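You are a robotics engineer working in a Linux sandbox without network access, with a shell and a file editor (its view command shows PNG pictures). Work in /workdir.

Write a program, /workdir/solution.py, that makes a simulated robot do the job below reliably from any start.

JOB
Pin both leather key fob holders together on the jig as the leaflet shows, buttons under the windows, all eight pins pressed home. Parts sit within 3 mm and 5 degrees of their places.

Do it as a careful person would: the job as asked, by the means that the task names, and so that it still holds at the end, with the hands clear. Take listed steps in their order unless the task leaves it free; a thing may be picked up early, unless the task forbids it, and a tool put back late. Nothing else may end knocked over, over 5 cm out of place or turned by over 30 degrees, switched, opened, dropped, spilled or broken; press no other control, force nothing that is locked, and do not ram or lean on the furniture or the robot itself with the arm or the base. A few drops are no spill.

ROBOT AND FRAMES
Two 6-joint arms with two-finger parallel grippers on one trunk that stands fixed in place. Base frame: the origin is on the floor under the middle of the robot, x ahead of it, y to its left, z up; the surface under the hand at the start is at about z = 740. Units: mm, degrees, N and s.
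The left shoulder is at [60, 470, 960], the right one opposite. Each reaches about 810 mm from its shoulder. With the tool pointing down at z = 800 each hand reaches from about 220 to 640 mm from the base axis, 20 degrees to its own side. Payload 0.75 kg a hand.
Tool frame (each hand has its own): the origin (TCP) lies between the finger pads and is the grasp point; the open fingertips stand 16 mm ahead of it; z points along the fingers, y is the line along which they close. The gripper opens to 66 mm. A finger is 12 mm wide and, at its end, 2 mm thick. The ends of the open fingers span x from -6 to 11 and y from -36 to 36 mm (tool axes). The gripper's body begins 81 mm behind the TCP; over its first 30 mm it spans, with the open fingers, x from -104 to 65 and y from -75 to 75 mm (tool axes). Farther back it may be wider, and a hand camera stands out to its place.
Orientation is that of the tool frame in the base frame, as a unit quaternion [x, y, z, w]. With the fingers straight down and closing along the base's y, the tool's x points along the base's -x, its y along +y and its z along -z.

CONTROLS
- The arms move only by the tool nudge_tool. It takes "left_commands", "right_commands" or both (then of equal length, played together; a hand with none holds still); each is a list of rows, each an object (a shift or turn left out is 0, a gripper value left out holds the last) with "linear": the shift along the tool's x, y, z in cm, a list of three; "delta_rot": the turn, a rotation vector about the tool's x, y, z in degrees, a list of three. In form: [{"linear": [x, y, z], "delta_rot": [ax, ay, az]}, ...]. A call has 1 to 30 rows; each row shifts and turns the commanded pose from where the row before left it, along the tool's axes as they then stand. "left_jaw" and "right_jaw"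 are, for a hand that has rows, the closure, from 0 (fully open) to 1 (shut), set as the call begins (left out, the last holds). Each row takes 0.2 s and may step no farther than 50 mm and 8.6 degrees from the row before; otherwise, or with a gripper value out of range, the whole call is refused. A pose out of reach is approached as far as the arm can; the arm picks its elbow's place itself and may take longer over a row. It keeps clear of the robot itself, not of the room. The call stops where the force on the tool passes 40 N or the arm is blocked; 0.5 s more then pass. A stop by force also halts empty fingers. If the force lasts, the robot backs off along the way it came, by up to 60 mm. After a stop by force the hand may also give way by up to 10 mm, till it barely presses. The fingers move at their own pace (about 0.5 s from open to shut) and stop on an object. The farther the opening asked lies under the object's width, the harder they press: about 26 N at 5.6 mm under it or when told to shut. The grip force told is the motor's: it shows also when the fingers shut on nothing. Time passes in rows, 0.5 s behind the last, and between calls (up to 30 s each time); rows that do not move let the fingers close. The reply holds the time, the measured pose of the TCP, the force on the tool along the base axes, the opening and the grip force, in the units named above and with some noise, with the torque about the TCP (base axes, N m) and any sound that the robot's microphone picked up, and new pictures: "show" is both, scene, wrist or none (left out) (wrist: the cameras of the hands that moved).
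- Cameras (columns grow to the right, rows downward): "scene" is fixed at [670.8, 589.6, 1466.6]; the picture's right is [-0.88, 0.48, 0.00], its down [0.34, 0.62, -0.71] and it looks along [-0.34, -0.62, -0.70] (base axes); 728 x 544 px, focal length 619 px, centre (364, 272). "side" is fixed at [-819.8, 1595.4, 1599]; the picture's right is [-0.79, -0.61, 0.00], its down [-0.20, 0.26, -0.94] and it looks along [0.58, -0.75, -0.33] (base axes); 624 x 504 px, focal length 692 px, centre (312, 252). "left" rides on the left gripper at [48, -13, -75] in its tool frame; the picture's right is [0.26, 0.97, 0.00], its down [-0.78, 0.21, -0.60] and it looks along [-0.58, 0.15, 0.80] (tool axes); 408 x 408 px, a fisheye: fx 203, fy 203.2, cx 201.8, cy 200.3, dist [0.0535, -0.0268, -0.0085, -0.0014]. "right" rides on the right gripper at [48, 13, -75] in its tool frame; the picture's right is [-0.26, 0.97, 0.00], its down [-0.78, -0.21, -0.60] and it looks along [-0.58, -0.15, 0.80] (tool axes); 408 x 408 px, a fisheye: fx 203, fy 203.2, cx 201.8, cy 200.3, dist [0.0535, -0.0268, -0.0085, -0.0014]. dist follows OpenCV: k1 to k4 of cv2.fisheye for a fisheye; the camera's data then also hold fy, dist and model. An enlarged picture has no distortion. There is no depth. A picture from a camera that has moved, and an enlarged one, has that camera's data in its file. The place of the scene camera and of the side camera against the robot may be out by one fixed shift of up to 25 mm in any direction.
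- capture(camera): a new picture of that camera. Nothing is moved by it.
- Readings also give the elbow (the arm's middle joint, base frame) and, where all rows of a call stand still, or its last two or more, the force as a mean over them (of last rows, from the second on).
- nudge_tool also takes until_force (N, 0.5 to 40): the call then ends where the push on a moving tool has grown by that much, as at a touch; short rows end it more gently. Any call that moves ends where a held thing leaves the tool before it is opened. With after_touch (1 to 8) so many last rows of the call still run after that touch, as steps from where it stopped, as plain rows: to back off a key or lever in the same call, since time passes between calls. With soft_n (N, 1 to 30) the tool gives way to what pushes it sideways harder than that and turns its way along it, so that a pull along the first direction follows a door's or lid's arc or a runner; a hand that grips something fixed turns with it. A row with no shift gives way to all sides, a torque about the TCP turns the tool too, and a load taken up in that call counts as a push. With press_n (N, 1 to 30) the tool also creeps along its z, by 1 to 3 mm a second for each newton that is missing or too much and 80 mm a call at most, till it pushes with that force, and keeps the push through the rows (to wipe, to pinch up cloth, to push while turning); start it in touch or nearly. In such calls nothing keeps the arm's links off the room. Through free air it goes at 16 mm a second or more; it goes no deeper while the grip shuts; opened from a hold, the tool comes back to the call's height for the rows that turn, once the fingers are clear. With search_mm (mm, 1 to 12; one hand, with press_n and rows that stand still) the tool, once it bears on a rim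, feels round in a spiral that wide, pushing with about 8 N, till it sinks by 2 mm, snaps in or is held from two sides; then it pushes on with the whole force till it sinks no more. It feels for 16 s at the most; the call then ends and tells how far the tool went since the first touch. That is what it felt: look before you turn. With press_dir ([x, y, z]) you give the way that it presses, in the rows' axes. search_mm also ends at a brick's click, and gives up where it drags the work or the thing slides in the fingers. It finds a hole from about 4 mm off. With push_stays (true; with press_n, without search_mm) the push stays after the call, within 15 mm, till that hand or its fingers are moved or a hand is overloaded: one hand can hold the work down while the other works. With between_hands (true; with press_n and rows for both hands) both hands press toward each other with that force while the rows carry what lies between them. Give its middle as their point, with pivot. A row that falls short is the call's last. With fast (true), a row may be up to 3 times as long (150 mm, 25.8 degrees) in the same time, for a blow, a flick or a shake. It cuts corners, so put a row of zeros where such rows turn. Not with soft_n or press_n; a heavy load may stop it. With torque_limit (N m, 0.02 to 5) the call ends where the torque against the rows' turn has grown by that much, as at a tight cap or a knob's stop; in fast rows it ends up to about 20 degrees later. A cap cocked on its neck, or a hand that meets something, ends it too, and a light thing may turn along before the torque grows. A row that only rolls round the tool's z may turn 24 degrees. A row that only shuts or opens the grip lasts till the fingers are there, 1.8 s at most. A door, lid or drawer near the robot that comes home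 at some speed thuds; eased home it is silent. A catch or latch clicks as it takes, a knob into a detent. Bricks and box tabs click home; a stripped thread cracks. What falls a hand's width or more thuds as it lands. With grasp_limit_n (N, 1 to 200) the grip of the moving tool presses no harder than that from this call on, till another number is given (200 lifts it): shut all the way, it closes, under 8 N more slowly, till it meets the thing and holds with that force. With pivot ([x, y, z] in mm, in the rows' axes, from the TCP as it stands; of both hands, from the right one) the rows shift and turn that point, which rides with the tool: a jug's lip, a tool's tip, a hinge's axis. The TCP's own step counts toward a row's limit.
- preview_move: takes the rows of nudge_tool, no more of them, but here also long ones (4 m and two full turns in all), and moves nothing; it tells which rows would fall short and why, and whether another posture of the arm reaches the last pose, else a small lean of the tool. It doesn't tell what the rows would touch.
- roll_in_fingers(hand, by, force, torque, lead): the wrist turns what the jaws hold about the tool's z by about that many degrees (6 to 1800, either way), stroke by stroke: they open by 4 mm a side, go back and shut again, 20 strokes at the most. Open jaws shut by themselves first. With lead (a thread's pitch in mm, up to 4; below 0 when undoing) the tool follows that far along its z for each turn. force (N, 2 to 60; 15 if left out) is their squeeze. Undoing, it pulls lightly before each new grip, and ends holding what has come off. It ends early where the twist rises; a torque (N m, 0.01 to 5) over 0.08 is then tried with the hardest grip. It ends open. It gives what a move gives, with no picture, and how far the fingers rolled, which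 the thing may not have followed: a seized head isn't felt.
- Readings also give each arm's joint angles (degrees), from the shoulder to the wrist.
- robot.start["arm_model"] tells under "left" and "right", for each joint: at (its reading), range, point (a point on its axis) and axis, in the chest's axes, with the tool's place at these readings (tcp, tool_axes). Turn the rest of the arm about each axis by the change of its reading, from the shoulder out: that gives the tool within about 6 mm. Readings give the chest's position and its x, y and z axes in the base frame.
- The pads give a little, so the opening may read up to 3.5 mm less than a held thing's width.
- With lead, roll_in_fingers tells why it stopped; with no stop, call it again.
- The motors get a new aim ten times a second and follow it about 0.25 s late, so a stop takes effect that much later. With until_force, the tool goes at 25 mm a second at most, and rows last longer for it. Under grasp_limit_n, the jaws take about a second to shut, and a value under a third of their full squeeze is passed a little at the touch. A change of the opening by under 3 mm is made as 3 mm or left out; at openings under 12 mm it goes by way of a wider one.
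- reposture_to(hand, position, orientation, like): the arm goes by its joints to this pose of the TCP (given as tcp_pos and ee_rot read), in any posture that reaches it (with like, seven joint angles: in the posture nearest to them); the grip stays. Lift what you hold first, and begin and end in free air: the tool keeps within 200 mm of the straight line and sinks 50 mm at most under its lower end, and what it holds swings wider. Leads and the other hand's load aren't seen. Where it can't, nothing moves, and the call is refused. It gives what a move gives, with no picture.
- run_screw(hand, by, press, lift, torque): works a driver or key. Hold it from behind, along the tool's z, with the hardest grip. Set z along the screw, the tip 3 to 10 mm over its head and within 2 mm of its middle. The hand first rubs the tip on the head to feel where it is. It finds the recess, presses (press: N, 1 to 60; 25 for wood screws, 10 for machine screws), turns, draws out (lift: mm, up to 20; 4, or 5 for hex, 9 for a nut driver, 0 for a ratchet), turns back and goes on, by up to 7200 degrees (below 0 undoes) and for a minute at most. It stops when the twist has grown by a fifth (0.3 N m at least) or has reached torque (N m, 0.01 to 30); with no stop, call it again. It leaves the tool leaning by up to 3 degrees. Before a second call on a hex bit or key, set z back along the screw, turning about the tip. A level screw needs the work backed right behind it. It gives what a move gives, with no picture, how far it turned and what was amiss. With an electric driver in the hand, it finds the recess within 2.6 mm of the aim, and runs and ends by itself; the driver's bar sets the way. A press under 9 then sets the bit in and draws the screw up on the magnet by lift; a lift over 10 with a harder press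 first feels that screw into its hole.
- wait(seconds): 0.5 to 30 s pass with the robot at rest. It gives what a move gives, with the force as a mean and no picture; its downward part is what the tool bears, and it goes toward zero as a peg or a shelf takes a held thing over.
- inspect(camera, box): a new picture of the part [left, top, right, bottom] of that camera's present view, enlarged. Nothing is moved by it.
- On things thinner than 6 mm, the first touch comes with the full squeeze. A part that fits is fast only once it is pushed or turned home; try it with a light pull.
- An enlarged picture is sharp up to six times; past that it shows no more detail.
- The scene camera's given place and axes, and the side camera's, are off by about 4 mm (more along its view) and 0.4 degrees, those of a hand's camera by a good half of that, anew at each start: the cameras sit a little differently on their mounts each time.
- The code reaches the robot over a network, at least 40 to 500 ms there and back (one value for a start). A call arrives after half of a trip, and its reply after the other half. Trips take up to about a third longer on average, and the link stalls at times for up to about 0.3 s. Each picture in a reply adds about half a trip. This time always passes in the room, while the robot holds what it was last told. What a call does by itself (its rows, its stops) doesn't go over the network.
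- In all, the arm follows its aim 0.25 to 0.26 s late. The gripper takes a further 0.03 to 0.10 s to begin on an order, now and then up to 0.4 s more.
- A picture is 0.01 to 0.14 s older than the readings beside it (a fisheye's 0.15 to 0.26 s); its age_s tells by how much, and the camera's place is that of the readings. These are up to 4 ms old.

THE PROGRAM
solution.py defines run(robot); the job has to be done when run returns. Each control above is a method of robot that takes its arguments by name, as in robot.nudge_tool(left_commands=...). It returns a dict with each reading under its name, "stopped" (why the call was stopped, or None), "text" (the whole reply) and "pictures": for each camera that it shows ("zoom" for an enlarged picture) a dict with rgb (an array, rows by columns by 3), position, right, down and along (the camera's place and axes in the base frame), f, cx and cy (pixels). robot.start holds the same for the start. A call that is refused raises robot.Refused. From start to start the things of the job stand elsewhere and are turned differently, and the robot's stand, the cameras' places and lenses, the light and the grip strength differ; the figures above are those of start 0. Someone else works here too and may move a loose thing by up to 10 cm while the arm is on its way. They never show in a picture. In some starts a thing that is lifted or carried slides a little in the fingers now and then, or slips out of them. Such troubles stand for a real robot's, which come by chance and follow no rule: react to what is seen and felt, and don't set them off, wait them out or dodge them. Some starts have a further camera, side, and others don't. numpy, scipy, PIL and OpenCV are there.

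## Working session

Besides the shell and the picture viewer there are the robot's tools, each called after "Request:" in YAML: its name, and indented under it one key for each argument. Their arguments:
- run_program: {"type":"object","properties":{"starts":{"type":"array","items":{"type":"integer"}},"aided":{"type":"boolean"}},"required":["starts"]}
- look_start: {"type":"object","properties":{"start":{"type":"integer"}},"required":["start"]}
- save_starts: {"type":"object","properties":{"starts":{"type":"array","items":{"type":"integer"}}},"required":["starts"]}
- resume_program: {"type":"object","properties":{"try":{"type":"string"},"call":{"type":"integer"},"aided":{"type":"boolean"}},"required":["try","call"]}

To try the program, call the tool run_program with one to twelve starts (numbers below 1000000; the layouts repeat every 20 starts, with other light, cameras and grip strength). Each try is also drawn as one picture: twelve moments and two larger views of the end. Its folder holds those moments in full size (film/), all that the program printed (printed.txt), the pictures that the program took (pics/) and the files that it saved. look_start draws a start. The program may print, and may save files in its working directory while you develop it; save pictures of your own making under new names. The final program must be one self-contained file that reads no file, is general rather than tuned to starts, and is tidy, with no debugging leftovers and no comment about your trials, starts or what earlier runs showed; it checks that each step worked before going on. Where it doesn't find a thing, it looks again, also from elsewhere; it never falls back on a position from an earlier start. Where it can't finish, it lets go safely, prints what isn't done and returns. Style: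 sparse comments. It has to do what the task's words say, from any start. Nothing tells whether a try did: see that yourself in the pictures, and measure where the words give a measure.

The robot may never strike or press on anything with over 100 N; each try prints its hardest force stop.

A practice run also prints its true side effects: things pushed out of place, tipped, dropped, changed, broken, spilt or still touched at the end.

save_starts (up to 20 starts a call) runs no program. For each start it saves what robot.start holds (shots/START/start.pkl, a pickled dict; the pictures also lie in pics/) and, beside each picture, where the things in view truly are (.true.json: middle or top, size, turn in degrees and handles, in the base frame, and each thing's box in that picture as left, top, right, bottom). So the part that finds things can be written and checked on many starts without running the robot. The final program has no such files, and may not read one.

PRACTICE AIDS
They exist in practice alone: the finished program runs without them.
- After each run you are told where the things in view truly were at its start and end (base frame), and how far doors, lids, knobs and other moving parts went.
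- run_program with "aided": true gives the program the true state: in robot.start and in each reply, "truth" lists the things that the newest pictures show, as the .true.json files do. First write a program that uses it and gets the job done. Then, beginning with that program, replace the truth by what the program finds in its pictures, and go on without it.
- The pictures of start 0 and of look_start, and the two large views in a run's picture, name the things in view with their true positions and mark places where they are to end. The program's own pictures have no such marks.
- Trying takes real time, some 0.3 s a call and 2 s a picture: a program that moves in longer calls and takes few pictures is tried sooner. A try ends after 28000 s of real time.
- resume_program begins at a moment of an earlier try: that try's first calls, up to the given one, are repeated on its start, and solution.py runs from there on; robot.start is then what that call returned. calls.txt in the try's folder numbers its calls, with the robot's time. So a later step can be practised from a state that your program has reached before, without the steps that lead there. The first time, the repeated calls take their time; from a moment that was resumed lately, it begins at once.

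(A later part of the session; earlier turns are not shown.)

```bash
cd /workdir; for f in armsim e_id e_move3 e_noise e_stiff; do echo "## $f"; cat dev/$f.py; done; ls runs/01[3-9]_* runs/020_start0 | grep -v -e film -e pics -e calls -e printed -e solution | head -60
```

```text
## armsim
class SimRobot:
    """Dead bands and aim noise, no contact"""
    def __init__(s,seed):
        s.start=pickle.load(open('/workdir/shots/1/start.pkl','rb')); s.rng=np.random.default_rng(seed); s.calls=0; s.path=[]
    def setup(s,side,q):
        r=s.rng; s.side=side; s.chain=Chain(s.start,side); s.q=q.copy(); s.M=s.chain.forward(q); s.dp=np.zeros(3); s.dr=np.zeros(3)
        s.play=np.array([0.15,0.85,0.43,0.16,0.18,0.17])*r.uniform(0.75,1.25,6); s.sag=np.array([0,0.4,-0.1,0,0,0])+r.normal(0,[.03,.1,.1,.03,.1,.03]); s.z=np.zeros(6); s.c=q.copy(); s.q=q.copy(); s.z=s.sag.clip(-s.play,s.play)
        s.start.update(s.reading())
    def reading(s):
        T=s.chain.forward(s.q); a=(s.q-s.chain.zeros)*s.chain.signs; k=s.side+'_'
        return {k+'finger_gap':10,k+'ft_force':[0,0,0],k+'tcp_pos':T[:3,3].round(1),k+'ee_rot':Rotation.from_matrix(T[:3,:3]).as_quat().round(3),k+'joint angles':np.insert(a,2,0).round(1),'stopped':None}
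    def wait(s,**k): return s.reading()
    def nudge_tool(s,**k):
        s.calls+=1; s.path=[]; rows=k[s.side+'_commands']
        if any(any(r['linear']) for r in rows): s.dp=s.rng.normal(0,1,3)*[.2,.2,.4]
        if any(np.abs(r.get('delta_rot',0)).max()>0.05 for r in rows): s.dr=s.rng.normal(0,0.25,3)
        for r in rows:
            s.M=s.M@pose(np.array(r['linear'])*10,turn(r.get('delta_rot',[0,0,0])))
            c=s.chain.inverse(pose(s.M[:3,3]+s.dp,turn(s.dr)@s.M[:3,:3]))
            for t in (.25,.5,.75,1):
                ct=s.c+(c-s.c)*t; 
                s.z=np.clip(s.z+(c-s.c)/4,-s.play,s.play); s.q=ct+s.sag-0.95*s.z; s.path.append(s.q)
            s.c=c
        return s.reading()
def scenarios():
    b=load_bench('runs/012_start1'); out=[]; rng=np.random.default_rng(1); arm=b.arms[1]
    while len(out)<60:
        pin=len(out)%2; at=np.array([rng.uniform(420,600),rng.uniform(-200,50),800.])
        R=tool_axes(rng.uniform(-30,110),rng.uniform(45,60) if pin else rng.uniform(10,40),180 if pin or rng.random()<.7 else 0)
        point=np.array([3.5,0,13])+R.T@[0,0,-34.5 if pin else 0]; T=pose(at-R@point,R)
        if min(arm.chain.room(arm.chain.inverse(shifted(T,h*UP))) for h in (0,40))>12: out.append((T,point))
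    return out
## e_id
def run(robot):
    r=Spy(robot); arm=Arm(r,'left'); log=[]; rng=np.random.default_rng(1)
    Arm(r,'right').follow([Chain(robot.start,'right').inverse(pose([340,-470,1040],tool_axes(0,10,90)))])
    q0=arm.chain.inverse(pose([461,21,980],tool_axes(0,25,180)))
    arm.follow([q0]); q0=arm.chain.inverse(pose([461,21,900],tool_axes(0,25,180))); arm.follow([q0])
    log.append((np.zeros(3),arm.chain.forward(arm.command),arm.q.copy())); tot=np.zeros(3)
    for k in range(260):
        w=rng.choice([0.1,0.4,1.0,2.0]); v=np.clip(w*(rng.normal(0,1,3)-0.2*tot),-4.5,4.5); tot+=v
        arm.note(r.nudge_tool(left_commands=[dict(linear=[0,0,0],delta_rot=v.tolist()),dict(linear=[0,0,0])])); log.append((v,None,arm.q.copy()))
    pickle.dump(log,open('log.pkl','wb'))
## e_move3
np.set_printoptions(precision=2,suppress=True,linewidth=200)
def run(robot):
    out=open('dbg.txt','w'); P=lambda *a:print(*a,file=out,flush=True)
    rng=np.random.default_rng(1); tip=np.array([30,0,35.])
    for side,sg in(('left',1),('right',-1)):
      a=Arm(robot,side)
      for name,T in (('A',pose([480,sg*60,880],tool_axes(0,25,180))),('B',pose([500,sg*30,900],tool_axes(-5*sg,55,0)))):
        a.follow([a.calibration.joints_for(shifted(T,[0,0,50]))]); E=[]
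        for i in range(8):
            G=shifted(T,rng.normal(size=3)*[3,3,1]); g=apply(G,tip); e=[]
            a.move(shifted(G,[0,0,25])); a.move(shifted(G,[0,0,12]),step=8); e.append(apply(a.pose,tip)-g-[0,0,12])
            g=g+rng.normal(size=3)*[.7,.7,0]
            for h in (8,5,2.5,-2):
                a.trim(tip,g+[0,0,h]); e.append(apply(a.pose,tip)-g-[0,0,h])
            E.append(e)
        E=np.array(E); P(side,name,'rms',*np.sqrt((E**2).mean(0)),'rot',gap_between(G,a.pose)[3:]); P('  sag',a.sag,'play',a.play)
      a.follow([a.calibration.joints_for(pose([330,sg*430,1000],tool_axes(0,0)))])
## e_noise
def run(robot):
    job=restore(robot,STATE); b=job.bench; log=[]
    try:
        arm=job.active; T=arm.pose; TIP=np.array([0,0,PIN_TIP]); tip=apply(arm.hold,TIP)
        def rec(tag): log.append((tag,arm.q.copy(),arm.command.copy(),apply(arm.pose,tip),arm.force.copy()))
        job.rise(arm,100); top=arm.pose
        for tag,n,L,rows in (('a',24,2.0,1),('b',24,2.0,5),('c',12,6.0,1),('d',30,0.7,1)):
            arm.move(shifted(top,10*UP)); arm.move(top); arm.slide(-4*UP); rec('0')
            for k in range(n):
                M=arm.chain.forward(arm.command)
                arm.send([arm.chain.inverse(shifted(M,-L*UP*(j+1)/rows)) for j in range(rows)]); rec(tag)
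        # joint space steps
        arm.move(shifted(top,10*UP)); arm.move(top); arm.slide(-4*UP); rec('0')
        for k in range(24):
            M=arm.chain.forward(arm.command)
            arm.send([arm.chain.inverse(shifted(M,-2*UP)@pose(R=rot_z(0.02*(-1)**k)))]); rec('r')
        for k in range(3):
            arm.move(shifted(top,10*UP)); arm.move(top); arm.slide(-4*UP); rec('0')
            arm.send([],1,press_n=3,press_dir=(arm.read[:3,:3].T@-UP).round(3).tolist()); P(arm.reply['text'][-300:]); rec('p')
            arm.command=arm.chain.inverse(shifted(arm.chain.forward(arm.command),-80*UP))
    except Exception: P(traceback.format_exc())
    pickle.dump(log,open('log.pkl','wb'))
## e_stiff
def run(robot):
    job=restore(robot,STATE); b=job.bench
    try:
        arm=job.active; ter=b.terrain()
        for head,tilt,roll in ((10,35,180),(80,30,180)):
            R=tool_axes(head,tilt,roll); at=apply(b.board.pose,[0,-200,BOARD_Z+5*math.sin(math.radians(tilt))])
            T=pose(at-R@PAD,R); P('clear',ter.clearance(arm,T[None],0),ter.clearance(arm,T[None],0,2),strain(arm,T[None]))
            if ter.clearance(arm,T[None],0)[0]<-2.5: continue
            travel(b,arm,arm.calibration.joints_for(shifted(T,15*UP)),opening=0)
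            b.look(arm); arm.home_in(PAD,at+1*UP,1); P('START')
            d=np.array([-1.2*math.cos(math.radians(head)),-1.2*math.sin(math.radians(head)),-4])
            n=0
            for k in range(9):
                arm.slide(d,still=3); n+=1; P(apply(arm.pose,PAD)-at,arm.force)
                if arm.force[2]>18: break
            for e in ([4,0,0],[0,4,0],[-8,0,0],[0,-8,0],[4,4,0]): arm.slide(e,still=3); P(apply(arm.pose,PAD)-at,arm.force)
            for k in range(n+1): arm.slide(-d,still=3); P(apply(arm.pose,PAD)-at,arm.force)
            job.rise(arm,40)
    except Exception: P(traceback.format_exc())
runs/013_start0:
dbg.txt
o001_reg.jpg
o002_fing.jpg
o003_reg.jpg
o004_conf.jpg
o005_conf.jpg
o006_conf.jpg
o007_conf.jpg
o008_conf.jpg
o009_reg.jpg
o010_conf.jpg
o011_conf.jpg
o012_conf.jpg
o013_reg.jpg
o014_conf.jpg
o015_conf.jpg
o016_reg.jpg
o017_reg.jpg
o018_fing.jpg
o019_reg.jpg
o020_conf.jpg
o021_conf.jpg
o022_reg.jpg
o023_reg.jpg
o024_reg.jpg
o025_reg.jpg
o026_refit.jpg
o027_reg.jpg
o028_refit.jpg
o029_reg.jpg
o030_refit.jpg
o031_reg.jpg
o032_refit.jpg
o033_reg.jpg
o034_refit.jpg
o035_reg.jpg
o036_refit.jpg
o037_reg.jpg
o038_hold.jpg
o039_hold.jpg
o040_reg.jpg
o041_hold.jpg
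o042_hold.jpg
o043_reg.jpg
o044_hold.jpg
o045_hold.jpg
o046_reg.jpg
o047_hold.jpg
o048_hold.jpg
o049_reg.jpg
o050_hold.jpg
o051_hold.jpg
o052_reg.jpg
o053_hold.jpg
o054_hold.jpg

runs/014_start0:
dbg.txt
joints.txt
```

```bash
cd /workdir; wc -l src/*.py; cat src/a_geom.py src/b_model.py
```

```text
  111 src/a_geom.py
  296 src/b_model.py
  275 src/c_vision.py
  343 src/d_arm.py
  271 src/e_bench.py
  263 src/f_plan.py
  470 src/g_job.py
 2029 total
"""Pins two leather key fob holders together on their jig.

Millimetres and degrees throughout. The arms' readings are only a first guess: every grasp and
every placing is steered by fitting a 3D model of the kit to the hand cameras' pictures.
"""
import copy
import functools
import math
import re

import cv2
import numpy as np
from scipy.spatial import ConvexHull
from scipy.spatial.transform import Rotation

UP = np.array([0.0, 0.0, 1.0])


# ---------------------------------------------------------------- geometry

def unit(v):
    v = np.asarray(v, float)
    return v / (np.linalg.norm(v, axis=-1, keepdims=True) + 1e-12)


def turn(v):
    return cv2.Rodrigues(np.radians(np.asarray(v, float)))[0]


def turn_of(R):
    return np.degrees(Rotation.from_matrix(R).as_rotvec())


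def rot_y(a):
    c, s = math.cos(math.radians(a)), math.sin(math.radians(a))
    return np.array([[c, 0, s], [0, 1, 0], [-s, 0, c]])


def rot_z(a):
    c, s = math.cos(math.radians(a)), math.sin(math.radians(a))
    return np.array([[c, -s, 0], [s, c, 0], [0, 0, 1]])


def pose(p=(0, 0, 0), R=np.eye(3)):
    M = np.zeros(np.broadcast_shapes(np.shape(p)[:-1], np.shape(R)[:-2]) + (4, 4))
    M[..., :3, :3], M[..., :3, 3], M[..., 3, 3] = R, p, 1
    return M


def inv(M):
    return pose(-M[:3, :3].T @ M[:3, 3], M[:3, :3].T)


def apply(M, X):
    return np.asarray(X, float) @ M[:3, :3].T + M[:3, 3]


def shifted(M, d):
    return pose(M[..., :3, 3] + d, M[..., :3, :3])


def twist(x, centre):
    """The motion that turns by x[3:] about centre and shifts by x[:3]."""
    R = turn(x[3:])
    return pose(centre + x[:3] - R @ centre, R)


def gap_between(A, B):
    """Shift and turn that lead from pose A to pose B, in base axes."""
    return np.r_[B[:3, 3] - A[:3, 3], turn_of(B[:3, :3] @ A[:3, :3].T)]


def yaw_of(M):
    return math.degrees(math.atan2(M[1, 0], M[0, 0]))


def lean_of(M):
    return math.degrees(math.acos(np.clip(M[2, 2], -1, 1)))


def frame_along(z):
    z = unit(z)
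    x = unit(np.cross(UP, z)) if abs(z[2]) < 0.99 else unit(np.cross([0, 1, 0], z))
    return np.column_stack([x, np.cross(z, x), z])


def outline(a, b, r, z, centre=(0, 0), n=6):
    """A rounded rectangle of half sizes a and b, anticlockwise."""
    pts = []
    for k, (sx, sy) in enumerate(((1, 1), (-1, 1), (-1, -1), (1, -1))):
        for t in (np.linspace(0, 90, n + 1) if r > 0 else [45]):
            t = math.radians(t + 90 * k)
            pts.append([centre[0] + sx * (a - r) + r * math.cos(t), centre[1] + sy * (b - r) + r * math.sin(t), z])
    pts = np.array(pts)
    return pts[np.linalg.norm(pts - np.roll(pts, 1, 0), axis=1) > 1e-6]


def ring(r, z, centre=(0, 0), n=24):
    t = np.arange(n) * 2 * np.pi / n
    return np.column_stack([centre[0] + r * np.cos(t), centre[1] + r * np.sin(t), np.full(n, float(z))])


def along_loop(loop, step):
    """Evenly spaced points on a closed line, and its direction at each."""
    seg = np.roll(loop, -1, 0) - loop
    length = np.linalg.norm(seg, axis=1)
    ends = np.r_[0, np.cumsum(length)]
    n = max(8, int(round(ends[-1] / step)))
    s = (np.arange(n) + 0.5) * ends[-1] / n
    i = np.searchsorted(ends, s) - 1
    return loop[i] + seg[i] * ((s - ends[i]) / length[i])[:, None], unit(seg[i])


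# ---------------------------------------------------------------- the kit's shapes

# Colours as a share of the board's.
COLOURS = {
    "board": (1, 1, 1), "table": (.5, .6, .52), "wood": (.78, .6, .42), "ply": (.7, .55, .35),
    "nest": (.7, .72, .77), "label": (.33, .4, .55), "tan": (1, .76, .49), "green": (.28, .41, .31),
    "brown": (.6, .42, .33), "rack": (.97, .72, .48), "black": (.2, .2, .2), "blue": (.26, .33, .5),
    "red": (1.15, .4, .3), "white": (1.25, 1.25, 1.25), "brass": (.8, .6, .24), "steel": (.85, .85, .85),
    "finger": (.15, .15, .15), "paper": (1.35, 1.3, 1.2)}
LOG_COLOUR = {name: np.log(c) for name, c in COLOURS.items()}

TABLE_Z, BOARD_Z, NEST_Z, NEST_Y = 740.0, 752.0, 784.0, 56.0
BOARD_X, BOARD_Y = (-165.0, 115.0), 380.0
HOLES = [(x, y) for x in (36.5, -36.5) for y in (21.5, -21.5)]
FLANGE, WELT = 2.5, 5.0
LAYERS = {"plain shell": 1.2, "remote": 6.8, "welt": 3.4, "window shell": 8.7}
LEATHER = {1: "tan", -1: "green"}
REMOTE = {1: "black", -1: "blue"}
PIN_RADIUS, PIN_TOP, PIN_COLLAR, PIN_TIP = 6.1, 6.5, -16.0, -34.5
PAD = np.array([3.5, 0.0, 16.0])  # middle of the fingertips' ends, in tool axes


def planes_of(points):
    eq = ConvexHull(points).equations
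    eq = eq[np.unique(np.round(eq, 3) + 0.0, axis=0, return_index=True)[1]]
    return eq[:, :3], -eq[:, 3]


def prism(a, b, r, z0, z1, centre=(0, 0)):
    return np.vstack([outline(a, b, r, z0, centre, 3), outline(a, b, r, z1, centre, 3)])


class Solid:
    """A convex piece, perhaps with a convex pocket. A smooth one is seen by its silhouette."""

    def __init__(self, points, colour, pocket=None, smooth=False):
        self.points, self.colour, self.smooth = np.array(points, float), colour, smooth
        self.normals, self.offsets = planes_of(self.points)
        self.pocket = None if pocket is None else planes_of(pocket)
        self.centre = (self.points.min(0) + self.points.max(0)) / 2
        self.radius = np.linalg.norm(self.points - self.centre, axis=1).max()

    def hit(self, origin, rays):
        """Distance along each ray to this solid (inf for a miss) and the normal there."""
        near, far, face, _ = clip_rays(self.normals, self.offsets, origin, rays)
        normal = self.normals[face]
        if self.pocket is not None:
            p_near, p_far, _, p_face = clip_rays(*self.pocket, origin, rays)
            inside = (p_near < near) & (p_far > near)
            near = np.where(inside, p_far, near)
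            normal = np.where(inside[:, None], -self.pocket[0][p_face], normal)
        return np.where((near < far) & (near > 0), near, np.inf), normal


def clip_rays(normals, offsets, origin, rays):
    slope = rays @ normals.T
    slope[np.abs(slope) < 1e-9] = 1e-9
    t = (offsets - normals @ origin) / slope
    entering, leaving = np.where(slope < 0, t, -np.inf), np.where(slope > 0, t, np.inf)
    i, j, rows = entering.argmax(1), leaving.argmin(1), np.arange(len(rays))
    return entering[rows, i], leaving[rows, j], i, j


class Shape:
    """Solids, and the lines on them that show as edges. A line with an ink encloses a flat mark.

    The bulk, where given, is what the hands keep off in place of the solids.
    """

    def __init__(self):
        self.solids, self.lines, self.bulk = [], [], None

    def add(self, solid):
        self.solids.append(solid)
        return self

    def line(self, loop, ink=None, step=1.0):
        points, directions = along_loop(loop, step)
        self.lines.append((points, directions, ink, np.linalg.norm(np.ptp(loop, axis=0))))
        return self

    def block(self, a, b, r, z0, z1, colour, centre=(0, 0), pocket=None, foot=True, step=1.0):
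        cut = None if pocket is None else prism(*pocket[:3], pocket[3], z1 + 1, centre)
        self.add(Solid(prism(a, b, r, z0, z1, centre), colour, cut))
        self.line(outline(a, b, r, z1, centre), step=step)
        if foot:
            self.line(outline(a, b, r, z0, centre), step=step)
        if pocket is not None:
            self.line(outline(*pocket[:3], z1, centre), step=step)
        return self

    def holes(self, places, z, colour, r=1.6):
        for place in places:
            self.line(ring(r, z, place), LOG_COLOUR[colour] - 0.8, 0.5)
        return self


def platform_shape():
    return Shape().add(Solid(box((-300, 205), (-620, 620), (TABLE_Z, 845)), "finger"))


def board_shape():
    middle, half = sum(BOARD_X) / 2, (BOARD_X[1] - BOARD_X[0]) / 2
    s = Shape().add(Solid(prism(700, 900, 0, TABLE_Z - 20, TABLE_Z), "table"))
    s.block(half, BOARD_Y, 0, BOARD_Z - 0.3, BOARD_Z, "board", (middle, 0), foot=False, step=3)
    return s.add(Solid(prism(half, BOARD_Y, 0, TABLE_Z, BOARD_Z - 0.3, (middle, 0)), "ply"))


def rack_shape():
    s = Shape().block(12, 74, 0, 0, 21.2, "rack", foot=False, step=2)
    return s.holes([(0, y) for y in (-57, -19, 19, 57)], 21.2, "rack", 1.7)


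def rests_shape():
    """The blocks that the leather parts lie on at first."""
    s = Shape()
    for k in (1, -1):
        s.block(20, 12, 0, BOARD_Z, 759, "rack", (35, 155.3 * k), foot=False, step=2)
        for x, y in ((-1.5, 243.3), (71.5, 243.3), (-1.5, 331.3), (71.5, 331.3)):
            s.block(4, 14.7, 0, BOARD_Z, 759, "rack", (x, y * k), foot=False, step=2)
    return s


def jig_shape():
    """Its origin lies between the nests, level with their tops."""
    s = Shape().block(60, 100, 0, -31, -27.5, "black", (-6, 0), step=2)
    s.add(Solid(np.vstack([prism(58.6, 98.6, 0, -27.5, -16, (-6, 0)), outline(57, 97, 0, -14.2, (-6, 0))]),
                "wood", smooth=True))
    s.line(outline(5.2, 18.4, 0, -13.7, (-56, 0)), LOG_COLOUR["label"])
    for y in (NEST_Y, -NEST_Y):
        s.block(44, 29, 10, -14, 0, "nest", (0, y), (32.8, 21.3, 8, -6.5))
        s.holes([(hx, y + hy) for hx, hy in HOLES], 0, "nest", 1.5)
    return s


def plain_shape(colour):
    s = Shape().block(44, 29, 10, 0, FLANGE, colour, pocket=(29.7, 18.2, 7, -3.3))
    boss = np.vstack([prism(32.25, 20.75, 8, -4.5, 0), outline(30.75, 19.25, 7, -6, n=3)])
    s.add(Solid(boss, colour, prism(29.7, 18.2, 7, -3.3, 1)))
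    return s.holes(HOLES, FLANGE, colour)


def welt_shape():
    s = Shape().block(44, 29, 10, 0, WELT, "brown", pocket=(29.7, 18.2, 7, -1))
    s.block(8, 7, 3, 0, WELT, "brown", (-48, 0)).holes(HOLES, WELT, "brown")
    s.bulk = [solid.points for solid in s.solids] + [ring(13, WELT, (-64, 0))]
    return s


def window_shape(colour):
    s = Shape().block(44, 29, 10, 0, FLANGE, colour).holes(HOLES, FLANGE, colour)
    dome = np.vstack([prism(32.25, 20.75, 8, FLANGE, 10), outline(30.25, 18.75, 7, 12, n=3)])
    s.add(Solid(dome, colour, prism(8.1, 13, 4, 0, 13, (14.8, 0))))
    return s.line(outline(8.1, 13, 4, 11.7, (14.8, 0)))


def remote_shape(colour):
    body = [outline(22.1 + 6.9 * math.cos(t), 10.5 + 6.9 * math.cos(t), 0.7 + 6.9 * math.cos(t),
                    side * (2 + 6.9 * math.sin(t)), n=5)
            for side in (1, -1) for t in np.radians(np.linspace(0, 90, 6))]
    s = Shape().add(Solid(np.vstack(body), colour, smooth=True))
    for y, ink in ((5.67, "red"), (-5.67, "white")):
        s.line(outline(5.05, 4.6, 2.4, 9.6, (14.6, y)), LOG_COLOUR[ink], 0.7)
    return s


def pin_shape():
    """Its z runs from the tip to the head, its origin is the middle of the head."""
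    s = Shape()
    head = [(5.15, PIN_TOP), (6, 5.5), (PIN_RADIUS, 4.5), (PIN_RADIUS, -4.8), (5.7, -5.8), (2.8, -7.7)]
    for colour, profile in (("brass", head), ("brass", [(2.75, -7.7), (2.75, -11.9)]),
                            ("brass", [(2.75, -11.9), (3.85, -13.7), (3.85, PIN_COLLAR)]),
                            ("steel", [(1.12, PIN_COLLAR), (1.12, -29.7), (0.12, PIN_TIP)])):
        s.add(Solid(np.vstack([ring(r, z, n=20) for r, z in profile]), colour, smooth=True))
    return s


def leaflet_shape():
    """Its origin is the middle of its lower edge."""
    lean = pose(R=rot_y(30))
    s = Shape().add(Solid(apply(lean, box((0, 2), (-218, 218), (0, 291))), "paper"))
    s.line(apply(lean, [[0, -218, 0], [0, 218, 0], [0, 218, 291], [0, -218, 291]]), step=4)
    s.bulk = [apply(lean, box((-12, 2), (-235, 235), (z, z + 8))) for z in range(0, 310, 8)]
    return s


def box(xs, ys, zs):
    return np.array([[x, y, z] for x in xs for y in ys for z in zs], float)


def finger_shape(side):
    """In tool axes, for shut jaws; the first solid is the wedge that grips."""
    def section(back):
        return box((PAD[0] + 5 + 0.2 * back, PAD[0] - 5 - 0.35 * back),
                   (side * (0.1 * back - 0.13), side * (1.5 + 0.455 * back)), [PAD[2] - back])
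    s = Shape().add(Solid(np.vstack([section(0), section(62)]), "finger", smooth=True))
    knuckle = [[20 + 11.5 * math.cos(t), side * y, -53 + 11.5 * math.sin(t)] for t in np.arange(10) * np.pi / 5
               for y in (7, 34)]
    return s.add(Solid(np.vstack([knuckle, box((-29, 27), (side * 6, side * 34), (-48, -80))]), "finger"))


def palm_shape(side):
    s = Shape().add(Solid(box((-24, 27), (-77, 77), (-78, -104)), "finger"))
    s.add(Solid(box((-35, 35), (-35, 35), (-104, -230)), "finger"))
    s.add(Solid([[x, y, z] for y in (-28, 28) for x, z in ((-107, -96), (-122, -124), (-80, -146), (-20, -130),
                                                           (-20, -100))], "finger"))
    return s.add(Solid(box((27, 64), (-13 * side - 13, -13 * side + 13), (-70, -100)), "finger"))


class Body:
    def __init__(self, kind, shape, place, side=0):
        self.kind, self.shape, self.pose, self.side = kind, shape, place, side

    def __str__(self):
        return f"{self.shape.solids[0].colour} {self.kind}"

    @property
    def at(self):
        return self.pose[:3, 3]


def corners_of(body, margin=0.0):
    points = np.vstack([solid.points for solid in body.shape.solids])
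    return apply(body.pose, box(*zip(points.min(0) - margin, points.max(0) + margin)))


def surface_of(solids, step=1.5):
    points = []
    for solid in solids:
        for corner in solid.points[ConvexHull(solid.points).simplices]:
            n = int(np.ptp(corner, axis=0).max() / step) + 1
            a, b = np.triu_indices(n + 1)
            points.append(np.column_stack([a, b - a, n - b]) / n @ corner)
    return np.vstack(points)


# ---------------------------------------------------------------- keeping clear

MARGINS = np.array([1, 2, 3, 5, 8, 12, 18, 26])


@functools.lru_cache(None)
def rind_of(shape):
    points = surface_of(shape.solids)
    return points[np.unique(np.floor(points / 2.5), axis=0, return_index=True)[1]]


@functools.lru_cache(None)
def skin_of(shape):
    """Points over a part of the hand, closer together near the fingertips, each with its margin's number."""
    points = surface_of(shape.solids)
    level = np.searchsorted(MARGINS, np.minimum(0.4 + 0.06 * np.linalg.norm(points - PAD, axis=1), 8))
    cells = np.column_stack([np.floor(points / (1.2 + 1.3 * MARGINS[level])[:, None]), level])
    order = np.argsort(-np.linalg.norm(points - points.mean(0), axis=1))
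    keep = order[np.unique(cells[order], axis=0, return_index=True)[1]]
    return points[keep], level[keep]


class Terrain:
    """The height of whatever stands at each place, as it is and grown by a range of margins."""
    CORNER, SIZE = np.array([0, -700]), (900, 1400)

    def __init__(self, bodies):
        self.height = np.full(self.SIZE, TABLE_Z, np.float32)
        hulls = [apply(b.pose, points) for b in bodies for points in b.shape.bulk or [s.points for s in b.shape.solids]]
        for hull in sorted(hulls, key=lambda h: h[:, 2].max()):
            edge = cv2.convexHull(np.rint((hull[:, :2] - self.CORNER)[:, ::-1]).astype(np.int32))
            cv2.fillConvexPoly(self.height, edge, float(hull[:, 2].max()))

    def grown(self):
        maps = [self.height]
        for step in np.diff(MARGINS, prepend=0):
            maps.append(cv2.dilate(maps[-1], cv2.getStructuringElement(cv2.MORPH_ELLIPSE, (2 * step + 1,) * 2)))
        return np.array(maps[1:])

    def under(self, points, level=None):
        cell = np.clip(np.rint(points[..., :2] - self.CORNER).astype(int), 0, np.array(self.SIZE) - 1)
        i, j = cell[..., 0], cell[..., 1]
        return self.height[i, j] if level is None else self.grown[level, i, j]

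    def clearance(self, arm, T, opening, wider=0, load=()):
        """How far the hand at each pose may sink before it comes within its margins of something."""
        parts = [skin_of(body.shape) for body in arm.fingers + [arm.palm]]
        parts.append((np.reshape(load, (-1, 3)), np.full(len(load), 2)))
        points, level = (np.concatenate(a) for a in zip(*parts))
        spread = np.repeat([f.side / 2 for f in arm.fingers] + [0, 0], [len(part[0]) for part in parts])
        opening, gaps = np.broadcast_to(opening, len(T)), [np.zeros(0)]
        for k in range(0, len(T), 200):
            M = T[k:k + 200]
            X = points @ np.swapaxes(M[:, :3, :3], 1, 2) + M[:, None, :3, 3]
            X += np.outer(opening[k:k + 200], spread)[..., None] * M[:, None, :3, 1]
            gaps.append((X[..., 2] - self.under(X, np.minimum(level + wider, 7)) - 0.6 * MARGINS[level]).min(1))
        return np.concatenate(gaps)
```

```bash
cd /workdir; cat src/c_vision.py
```

```text
# ---------------------------------------------------------------- fitting the model to pictures

class View:
    """A picture with its lens, and the camera's pose as read and as it is now believed to be."""

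    def __init__(self, picture):
        self.rgb = np.asarray(picture["rgb"]).astype(np.float32)
        self.size = np.array(self.rgb.shape[1::-1])
        self.focal = np.array([picture["f"], picture.get("fy", picture["f"])], float)
        self.centre = np.array([picture["cx"], picture["cy"]], float)
        self.dist = picture["dist"] if picture.get("model") == "fisheye" else None
        u, _, vt = np.linalg.svd(np.column_stack([picture["right"], picture["down"], picture["along"]]))
        self.read = pose(picture["position"], u @ vt)
        self.pose = self.read.copy()

    def bend(self, angle):
        k, a2 = self.dist, angle * angle
        return angle * (1 + a2 * (k[0] + a2 * (k[1] + a2 * (k[2] + a2 * k[3]))))

    def project(self, X):
        """Pixels of points in the base frame, and whether each is in the picture."""
        X = (np.asarray(X, float) - self.pose[:3, 3]) @ self.pose[:3, :3]
        side = np.hypot(X[..., 0], X[..., 1]) + 1e-9
        angle = np.arctan2(side, X[..., 2])
        capped = np.minimum(angle, 1.3)
        radius = np.tan(capped) if self.dist is None else self.bend(capped)
        uv = X[..., :2] * (radius / side)[..., None] * self.focal + self.centre
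        return uv, (angle < 1.08) & np.all((uv > 3) & (uv < self.size - 3), axis=-1)

    def rays(self, uv):
        """Unit rays through pixels, in the base frame."""
        xy = (np.asarray(uv, float) - self.centre) / self.focal
        radius = np.linalg.norm(xy, axis=-1) + 1e-9
        if self.dist is None:
            angle = np.arctan(radius)
        else:
            table = np.linspace(0, 1.3, 400)
            angle = np.interp(radius, self.bend(table), table)
        d = np.concatenate([xy * (np.sin(angle) / radius)[..., None], np.cos(angle)[..., None]], axis=-1)
        return d @ self.pose[:3, :3].T

    def sample(self, uv):
        uv = (uv - 0.5).astype(np.float32)
        return cv2.remap(self.rgb, uv[..., 0], uv[..., 1], cv2.INTER_LINEAR, borderMode=cv2.BORDER_REPLICATE)


def cast(bodies, origin, rays):
    """What each ray meets first: distance, number of the body, expected log colour."""
    depth, owner, colour = np.full(len(rays), np.inf), np.full(len(rays), -1), np.zeros((len(rays), 3))
    for k, body in enumerate(bodies):
        R = body.pose[:3, :3]
        o, d = (origin - body.at) @ R, rays @ R
        for solid in body.shape.solids:
            to = solid.centre - o
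            i = np.flatnonzero(to @ to - np.maximum(d @ to, 0) ** 2 < solid.radius ** 2)
            if len(i):
                t, normal = solid.hit(o, d[i])
                first = t < depth[i]
                i = i[first]
                depth[i], owner[i] = t[first], k
                shade = 0.0 if solid.smooth else 0.4 * (np.clip(normal[first] @ R[2], 0, 1)[:, None] - 1)
                colour[i] = LOG_COLOUR[solid.colour] + shade
    return depth, owner, colour


def silhouette(solid, eye):
    local = (solid.points - eye) @ frame_along(solid.centre - eye)
    flat = (1000 * local[:, :2] / np.maximum(local[:, 2:], 1)).astype(np.float32)
    return along_loop(solid.points[cv2.convexHull(flat, returnPoints=False)[:, 0]], 0.6)


TONE = np.array([[1 / 3, 1 / 3, 1 / 3], [1, -1, 0], [0, 1, -1]]) / np.array([[0.25], [0.1], [0.1]])


class Edges:
    """Visible edge points of some bodies in a view, each with a search line across it."""

    def __init__(self, view, bodies, scene, reach, spacing=5.0):
        self.view, eye = view, view.pose[:3, 3]
        X, D, ink, size, who = [], [], [], [], []
        for body in bodies:
            lines = body.shape.lines + [silhouette(s, apply(inv(body.pose), eye)) + (None, 99)
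                                        for s in body.shape.solids if s.smooth]
            for points, directions, mark, extent in lines:
                X.append(apply(body.pose, points))
                D.append(directions @ body.pose[:3, :3].T)
                ink.append(np.broadcast_to(np.nan if mark is None else mark, (len(points), 3)))
                size.append(np.full(len(points), extent))
                who.append(np.full(len(points), scene.index(body)))
        X, D, ink, size, who = (np.concatenate(a) for a in (X, D, ink, size, who))
        uv, seen = view.project(X)
        marked = ~np.isnan(ink[:, 0])
        distance = np.linalg.norm(X - eye, axis=1)
        seen &= size * view.focal[0] / distance > 7
        run = np.cumsum(np.minimum(np.linalg.norm(np.diff(uv, axis=0, prepend=uv[:1]), axis=1)
                                   * np.where(marked, 2, 1), spacing) / spacing).astype(int)
        i = np.flatnonzero(seen & (np.diff(run, prepend=-1) > 0))
        X, D, ink, who, uv, marked, distance = (a[i] for a in (X, D, ink, who, uv, marked, distance))
        tangent = unit(view.project(X + 0.05 * D)[0] - uv)
        across = np.column_stack([tangent[:, 1], -tangent[:, 0]])
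        inward = view.project(X + 0.05 * np.cross(UP, D))[0] - uv
        across[marked & (np.sum(inward * across, 1) < 0)] *= -1
        n = len(X)
        depth, owner, colour = cast(scene, eye, view.rays(np.vstack([uv + 1.5 * across, uv - 1.5 * across])))
        depth, owner = depth.reshape(2, n), owner.reshape(2, n)
        step = np.where(marked[:, None], ink, colour[:n]) - colour[n:]
        slack = 1.5 + 6 * distance / view.focal[0]
        mine = (owner == who) & (np.abs(depth - distance) < np.where(marked, slack, slack + 5))
        keep = mine.any(0) & (depth.min(0) > distance - slack - np.where(marked, 0, 5)) & (owner.min(0) >= 0)
        keep &= np.linalg.norm(step @ TONE.T, axis=1) > 0.5
        self.X, self.uv, self.across, self.tangent = X[keep], uv[keep], across[keep], tangent[keep]
        self.marked, self.offsets = marked[keep], np.arange(-reach, reach + 1.0)
        if keep.any():
            self.measure(step[keep] @ TONE.T)

    def __len__(self):
        return len(self.X)

    def measure(self, expected):
        """How well each place on each search line matches the expected change of colour."""
        t = np.arange(self.offsets[0] - 2, self.offsets[-1] + 3)
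        line = self.uv[:, None] + t[None, :, None] * self.across[:, None]
        side = np.where(self.marked, 0.4, 1.2)[:, None, None] * self.tangent[:, None]
        rgb = sum(self.view.sample(line + k * side) for k in (-1, 0, 1)) / 3
        tone = np.log(rgb + 6) @ TONE.T
        change = tone[:, 4:] - tone[:, :-4]
        strength = np.linalg.norm(expected, axis=1)[:, None]
        agree = np.einsum("ntc,nc->nt", change, expected) / strength
        cosine = agree / (np.linalg.norm(change, axis=2) + 1e-6)
        self.score = np.clip(agree / np.maximum(0.6 * strength, 0.8), 0, 1) * np.clip(cosine, 0, 1) ** 2
        slope = np.linalg.norm(rgb[:, 2:] - rgb[:, :-2], axis=2)
        before, middle, after = slope[:, :-2], slope[:, 1:-1], slope[:, 2:]
        peak = (middle >= before) & (middle > after)
        self.places = self.offsets + np.where(peak, 0.5 * (before - after) / np.minimum(before - 2 * middle + after, -1e-6), 0)
        self.peaks = np.where(peak, self.score, 0)

    def jacobian(self, centre):
        """Pixels across the edge for each mm and degree that the points move about centre."""
        g = np.column_stack([np.sum((self.view.project(self.X + 0.05 * e)[0] - self.uv) * self.across, 1) / 0.05
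                             for e in np.eye(3)])
        return np.hstack([g, np.radians(np.cross(self.X - centre, g))])


def search(edges, J, spread, rng):
    """The motion, within the prior's spread, that lays most edge points on matching edges."""
    score, reach = np.vstack([e.score for e in edges]), int(edges[0].offsets[-1])
    pick = rng.permutation(len(J))[:450]
    score, A = score[pick].astype(np.float32), (J[pick] @ spread).astype(np.float32)
    rows = np.arange(len(A))[None]
    mean, root = np.zeros(spread.shape[1]), np.eye(spread.shape[1])
    for _ in range(9):
        width = float(np.clip(0.3 * np.sqrt(np.median(np.sum((A @ root) ** 2, 1))), 0.7, 6))
        field = cv2.GaussianBlur(cv2.dilate(score, np.ones((1, 2 * int(width) + 1))), (0, 1), width)
        field[:, [0, -1]] = field.mean(1, keepdims=True)
        z = mean + rng.standard_normal((700, len(mean))) @ root.T
        index = np.clip(np.rint(z.astype(np.float32) @ A.T), -reach, reach).astype(int) + reach
        merit = field[rows, index].mean(1) - 0.003 * np.sum(z * z, 1)
        best = z[np.argsort(-merit)[:35]]
        mean, root = best.mean(0), np.linalg.cholesky(1.3 * np.cov(best.T) + 1e-6 * np.eye(len(mean)))
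    return mean


class Fit:
    """Outcome of a fit: share of edge points matched, their number, and the pose's information."""

    def __init__(self, share=0.0, count=0, information=None, centre=None):
        self.share, self.count, self.centre = share, count, centre
        self.information = np.zeros((6, 6)) if information is None else information


def fit(views, bodies, scene, centre, spread, move, rounds=3):
    """Finds the motion of the bodies against the views; move(M) carries out each step of it.

    The columns of spread are one standard deviation of the motion (shift, turn about centre).
    """
    rng = np.random.default_rng(0)
    total, result = np.zeros(spread.shape[1]), Fit()
    for k in range(rounds):
        reach = 5
        if k < rounds - 1:
            probe = [Edges(v, bodies, scene, 1, 15) for v in views]
            wander = [np.linalg.norm(e.jacobian(centre) @ spread, axis=1) for e in probe if len(e)]
            if not wander:
                return Fit()
            reach = int(np.clip(2.5 * np.percentile(np.concatenate(wander), 80) / 4 ** k, 5, 90))
        edges = [e for e in (Edges(v, bodies, scene, reach) for v in views) if len(e)]
        if sum(map(len, edges)) < 8:
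            return Fit()
        J = np.vstack([e.jacobian(centre) for e in edges])
        places, peaks = np.vstack([e.places for e in edges]), np.vstack([e.peaks for e in edges])
        A, rows = J @ spread, np.arange(len(J))
        z = search(edges, J, spread / 4 ** k, rng) / 4 ** k if reach > 6 else np.zeros(len(total))
        for width in (3, 2.5, 2, 1.5, 1.2, 1, 1):
            miss = places - (A @ z)[:, None]
            liking = peaks / (1 + (miss / width) ** 2) ** 2
            j = liking.argmax(1)
            w = 0.3 * liking[rows, j]
            z = np.linalg.solve((A.T * w) @ A + np.eye(len(z)), (A.T * w) @ places[rows, j] - total)
        total += z
        move(twist(spread @ z, centre))
        matched = (np.abs(miss[rows, j]) < 1.5) & (peaks[rows, j] > 0.25)
        result = Fit(matched.mean(), int(matched.sum()), (J.T * w) @ J, centre)
    return result


def spread_of(shift, angle):
    return np.diag(np.r_[np.broadcast_to(shift, 3), np.broadcast_to(angle, 3)].astype(float))


def fit_camera(views, bodies, scene, centre, spread, rounds=3, riders=()):
    """Moves the views, and the bodies that ride with them, until they see the bodies where they are."""
    def move(M):
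        for thing in (*views, *riders):
            thing.pose = inv(M) @ thing.pose
    return fit(views, bodies, scene, centre, spread, move, rounds)


def fit_body(views, body, scene, spread, rounds=3, centre=None):
    def move(M):
        body.pose = M @ body.pose
    others = [b for b in scene if b is not body]
    return fit(views, [body], others + [body], body.at.copy() if centre is None else centre, spread, move, rounds)


def board_colour(view, scene):
    """The log colour of the board in this picture, which everything else is judged against."""
    uv = (np.mgrid[0:1:40j, 0:1:40j].reshape(2, -1).T * 0.9 + 0.05) * view.size
    colour = cast(scene, view.pose[:3, 3], view.rays(uv))[2]
    seen = np.log(view.sample(uv[None])[0] + 6) - colour
    on_board = np.all(np.abs(colour) < 0.01, axis=1) & view.project(view.pose[:3, 3] + view.rays(uv))[1]
    return np.median(seen[on_board] if on_board.sum() > 20 else seen, axis=0)


def spot(view, body, scene, low, high):
    """Poses between two corners on the bench where the picture has the body's colour in the body's form."""
    cell, solid = 1.5, body.shape.solids[0]
    level = body.at[2] + solid.centre[2] * body.pose[2, 2]
    x, y = np.meshgrid(np.arange(low[0], high[0], cell), np.arange(low[1], high[1], cell), indexing="ij")
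    uv, seen = view.project(np.stack([x, y, np.full(x.shape, level)], -1))
    off = np.log(view.sample(uv) + 6) - board_colour(view, scene) - LOG_COLOUR[solid.colour]
    yellower = off[..., 1] - off[..., 2]
    if solid.colour == "brass":
        yellower = np.minimum(yellower - 0.1, 0)
    unlike = (off.mean(-1) / 0.6) ** 2 + ((off[..., 0] - off[..., 1]) / 0.2) ** 2 + (yellower / 0.25) ** 2
    likeness = (np.exp(-unlike / 2) * seen).astype(np.float32)
    for known in scene:
        if known.kind == "pin" or known.kind in LAYERS:
            cover = np.zeros(x.shape, np.uint8)
            for part in known.shape.solids:
                rays = apply(known.pose, part.points) - view.pose[:3, 3]
                on_level = view.pose[:2, 3] + rays[:, :2] * (level - view.pose[2, 3]) / np.minimum(rays[:, 2:], -1)
                cv2.fillConvexPoly(cover, cv2.convexHull(((on_level - low)[:, ::-1] / cell).astype(np.int32)), 1)
            likeness[cv2.dilate(cover, np.ones((5, 5))) > 0] *= 0 if known.kind == body.kind else 0.6

    n = int(np.linalg.norm(solid.points, axis=1).max() / cell) + 12
    grid = np.mgrid[-n:n + 1, -n:n + 1, 0:1].reshape(3, -1).T * cell
    scores, yaws = [], np.arange(0, 360, 15)
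    for yaw in yaws:
        turned = Body(body.kind, body.shape, pose(R=rot_z(yaw) @ body.pose[:3, :3]))
        _, owner, colour = cast([turned], 1000 * UP, unit(grid - 1000 * UP))
        hue = colour - LOG_COLOUR[solid.colour]
        inside = ((owner == 0) & (np.ptp(hue, axis=1) < 0.01)).reshape(2 * n + 1, -1).astype(np.float32)
        around = cv2.dilate(inside, np.ones((9, 9))) - cv2.dilate(inside, np.ones((3, 3)))
        scores.append(cv2.filter2D(likeness, -1, inside / inside.sum() - around / around.sum()))
    best = np.max(scores, axis=0)
    if solid.colour == "brass":
        too_wide = cv2.blur(likeness, (25, 25)) > 0.3
        best[cv2.dilate(too_wide.astype(np.uint8), np.ones((31, 31))) > 0] *= 0.3
    while best.max() > 0.18:
        i, j = np.unravel_index(best.argmax(), best.shape)
        yaw = yaws[np.argmax([s[i, j] for s in scores])]
        yield pose([x[i, j], y[i, j], body.at[2]], rot_z(yaw) @ body.pose[:3, :3])
        best[np.hypot(x - x[i, j], y - y[i, j]) < 0.6 * solid.radius + 5] = 0
```

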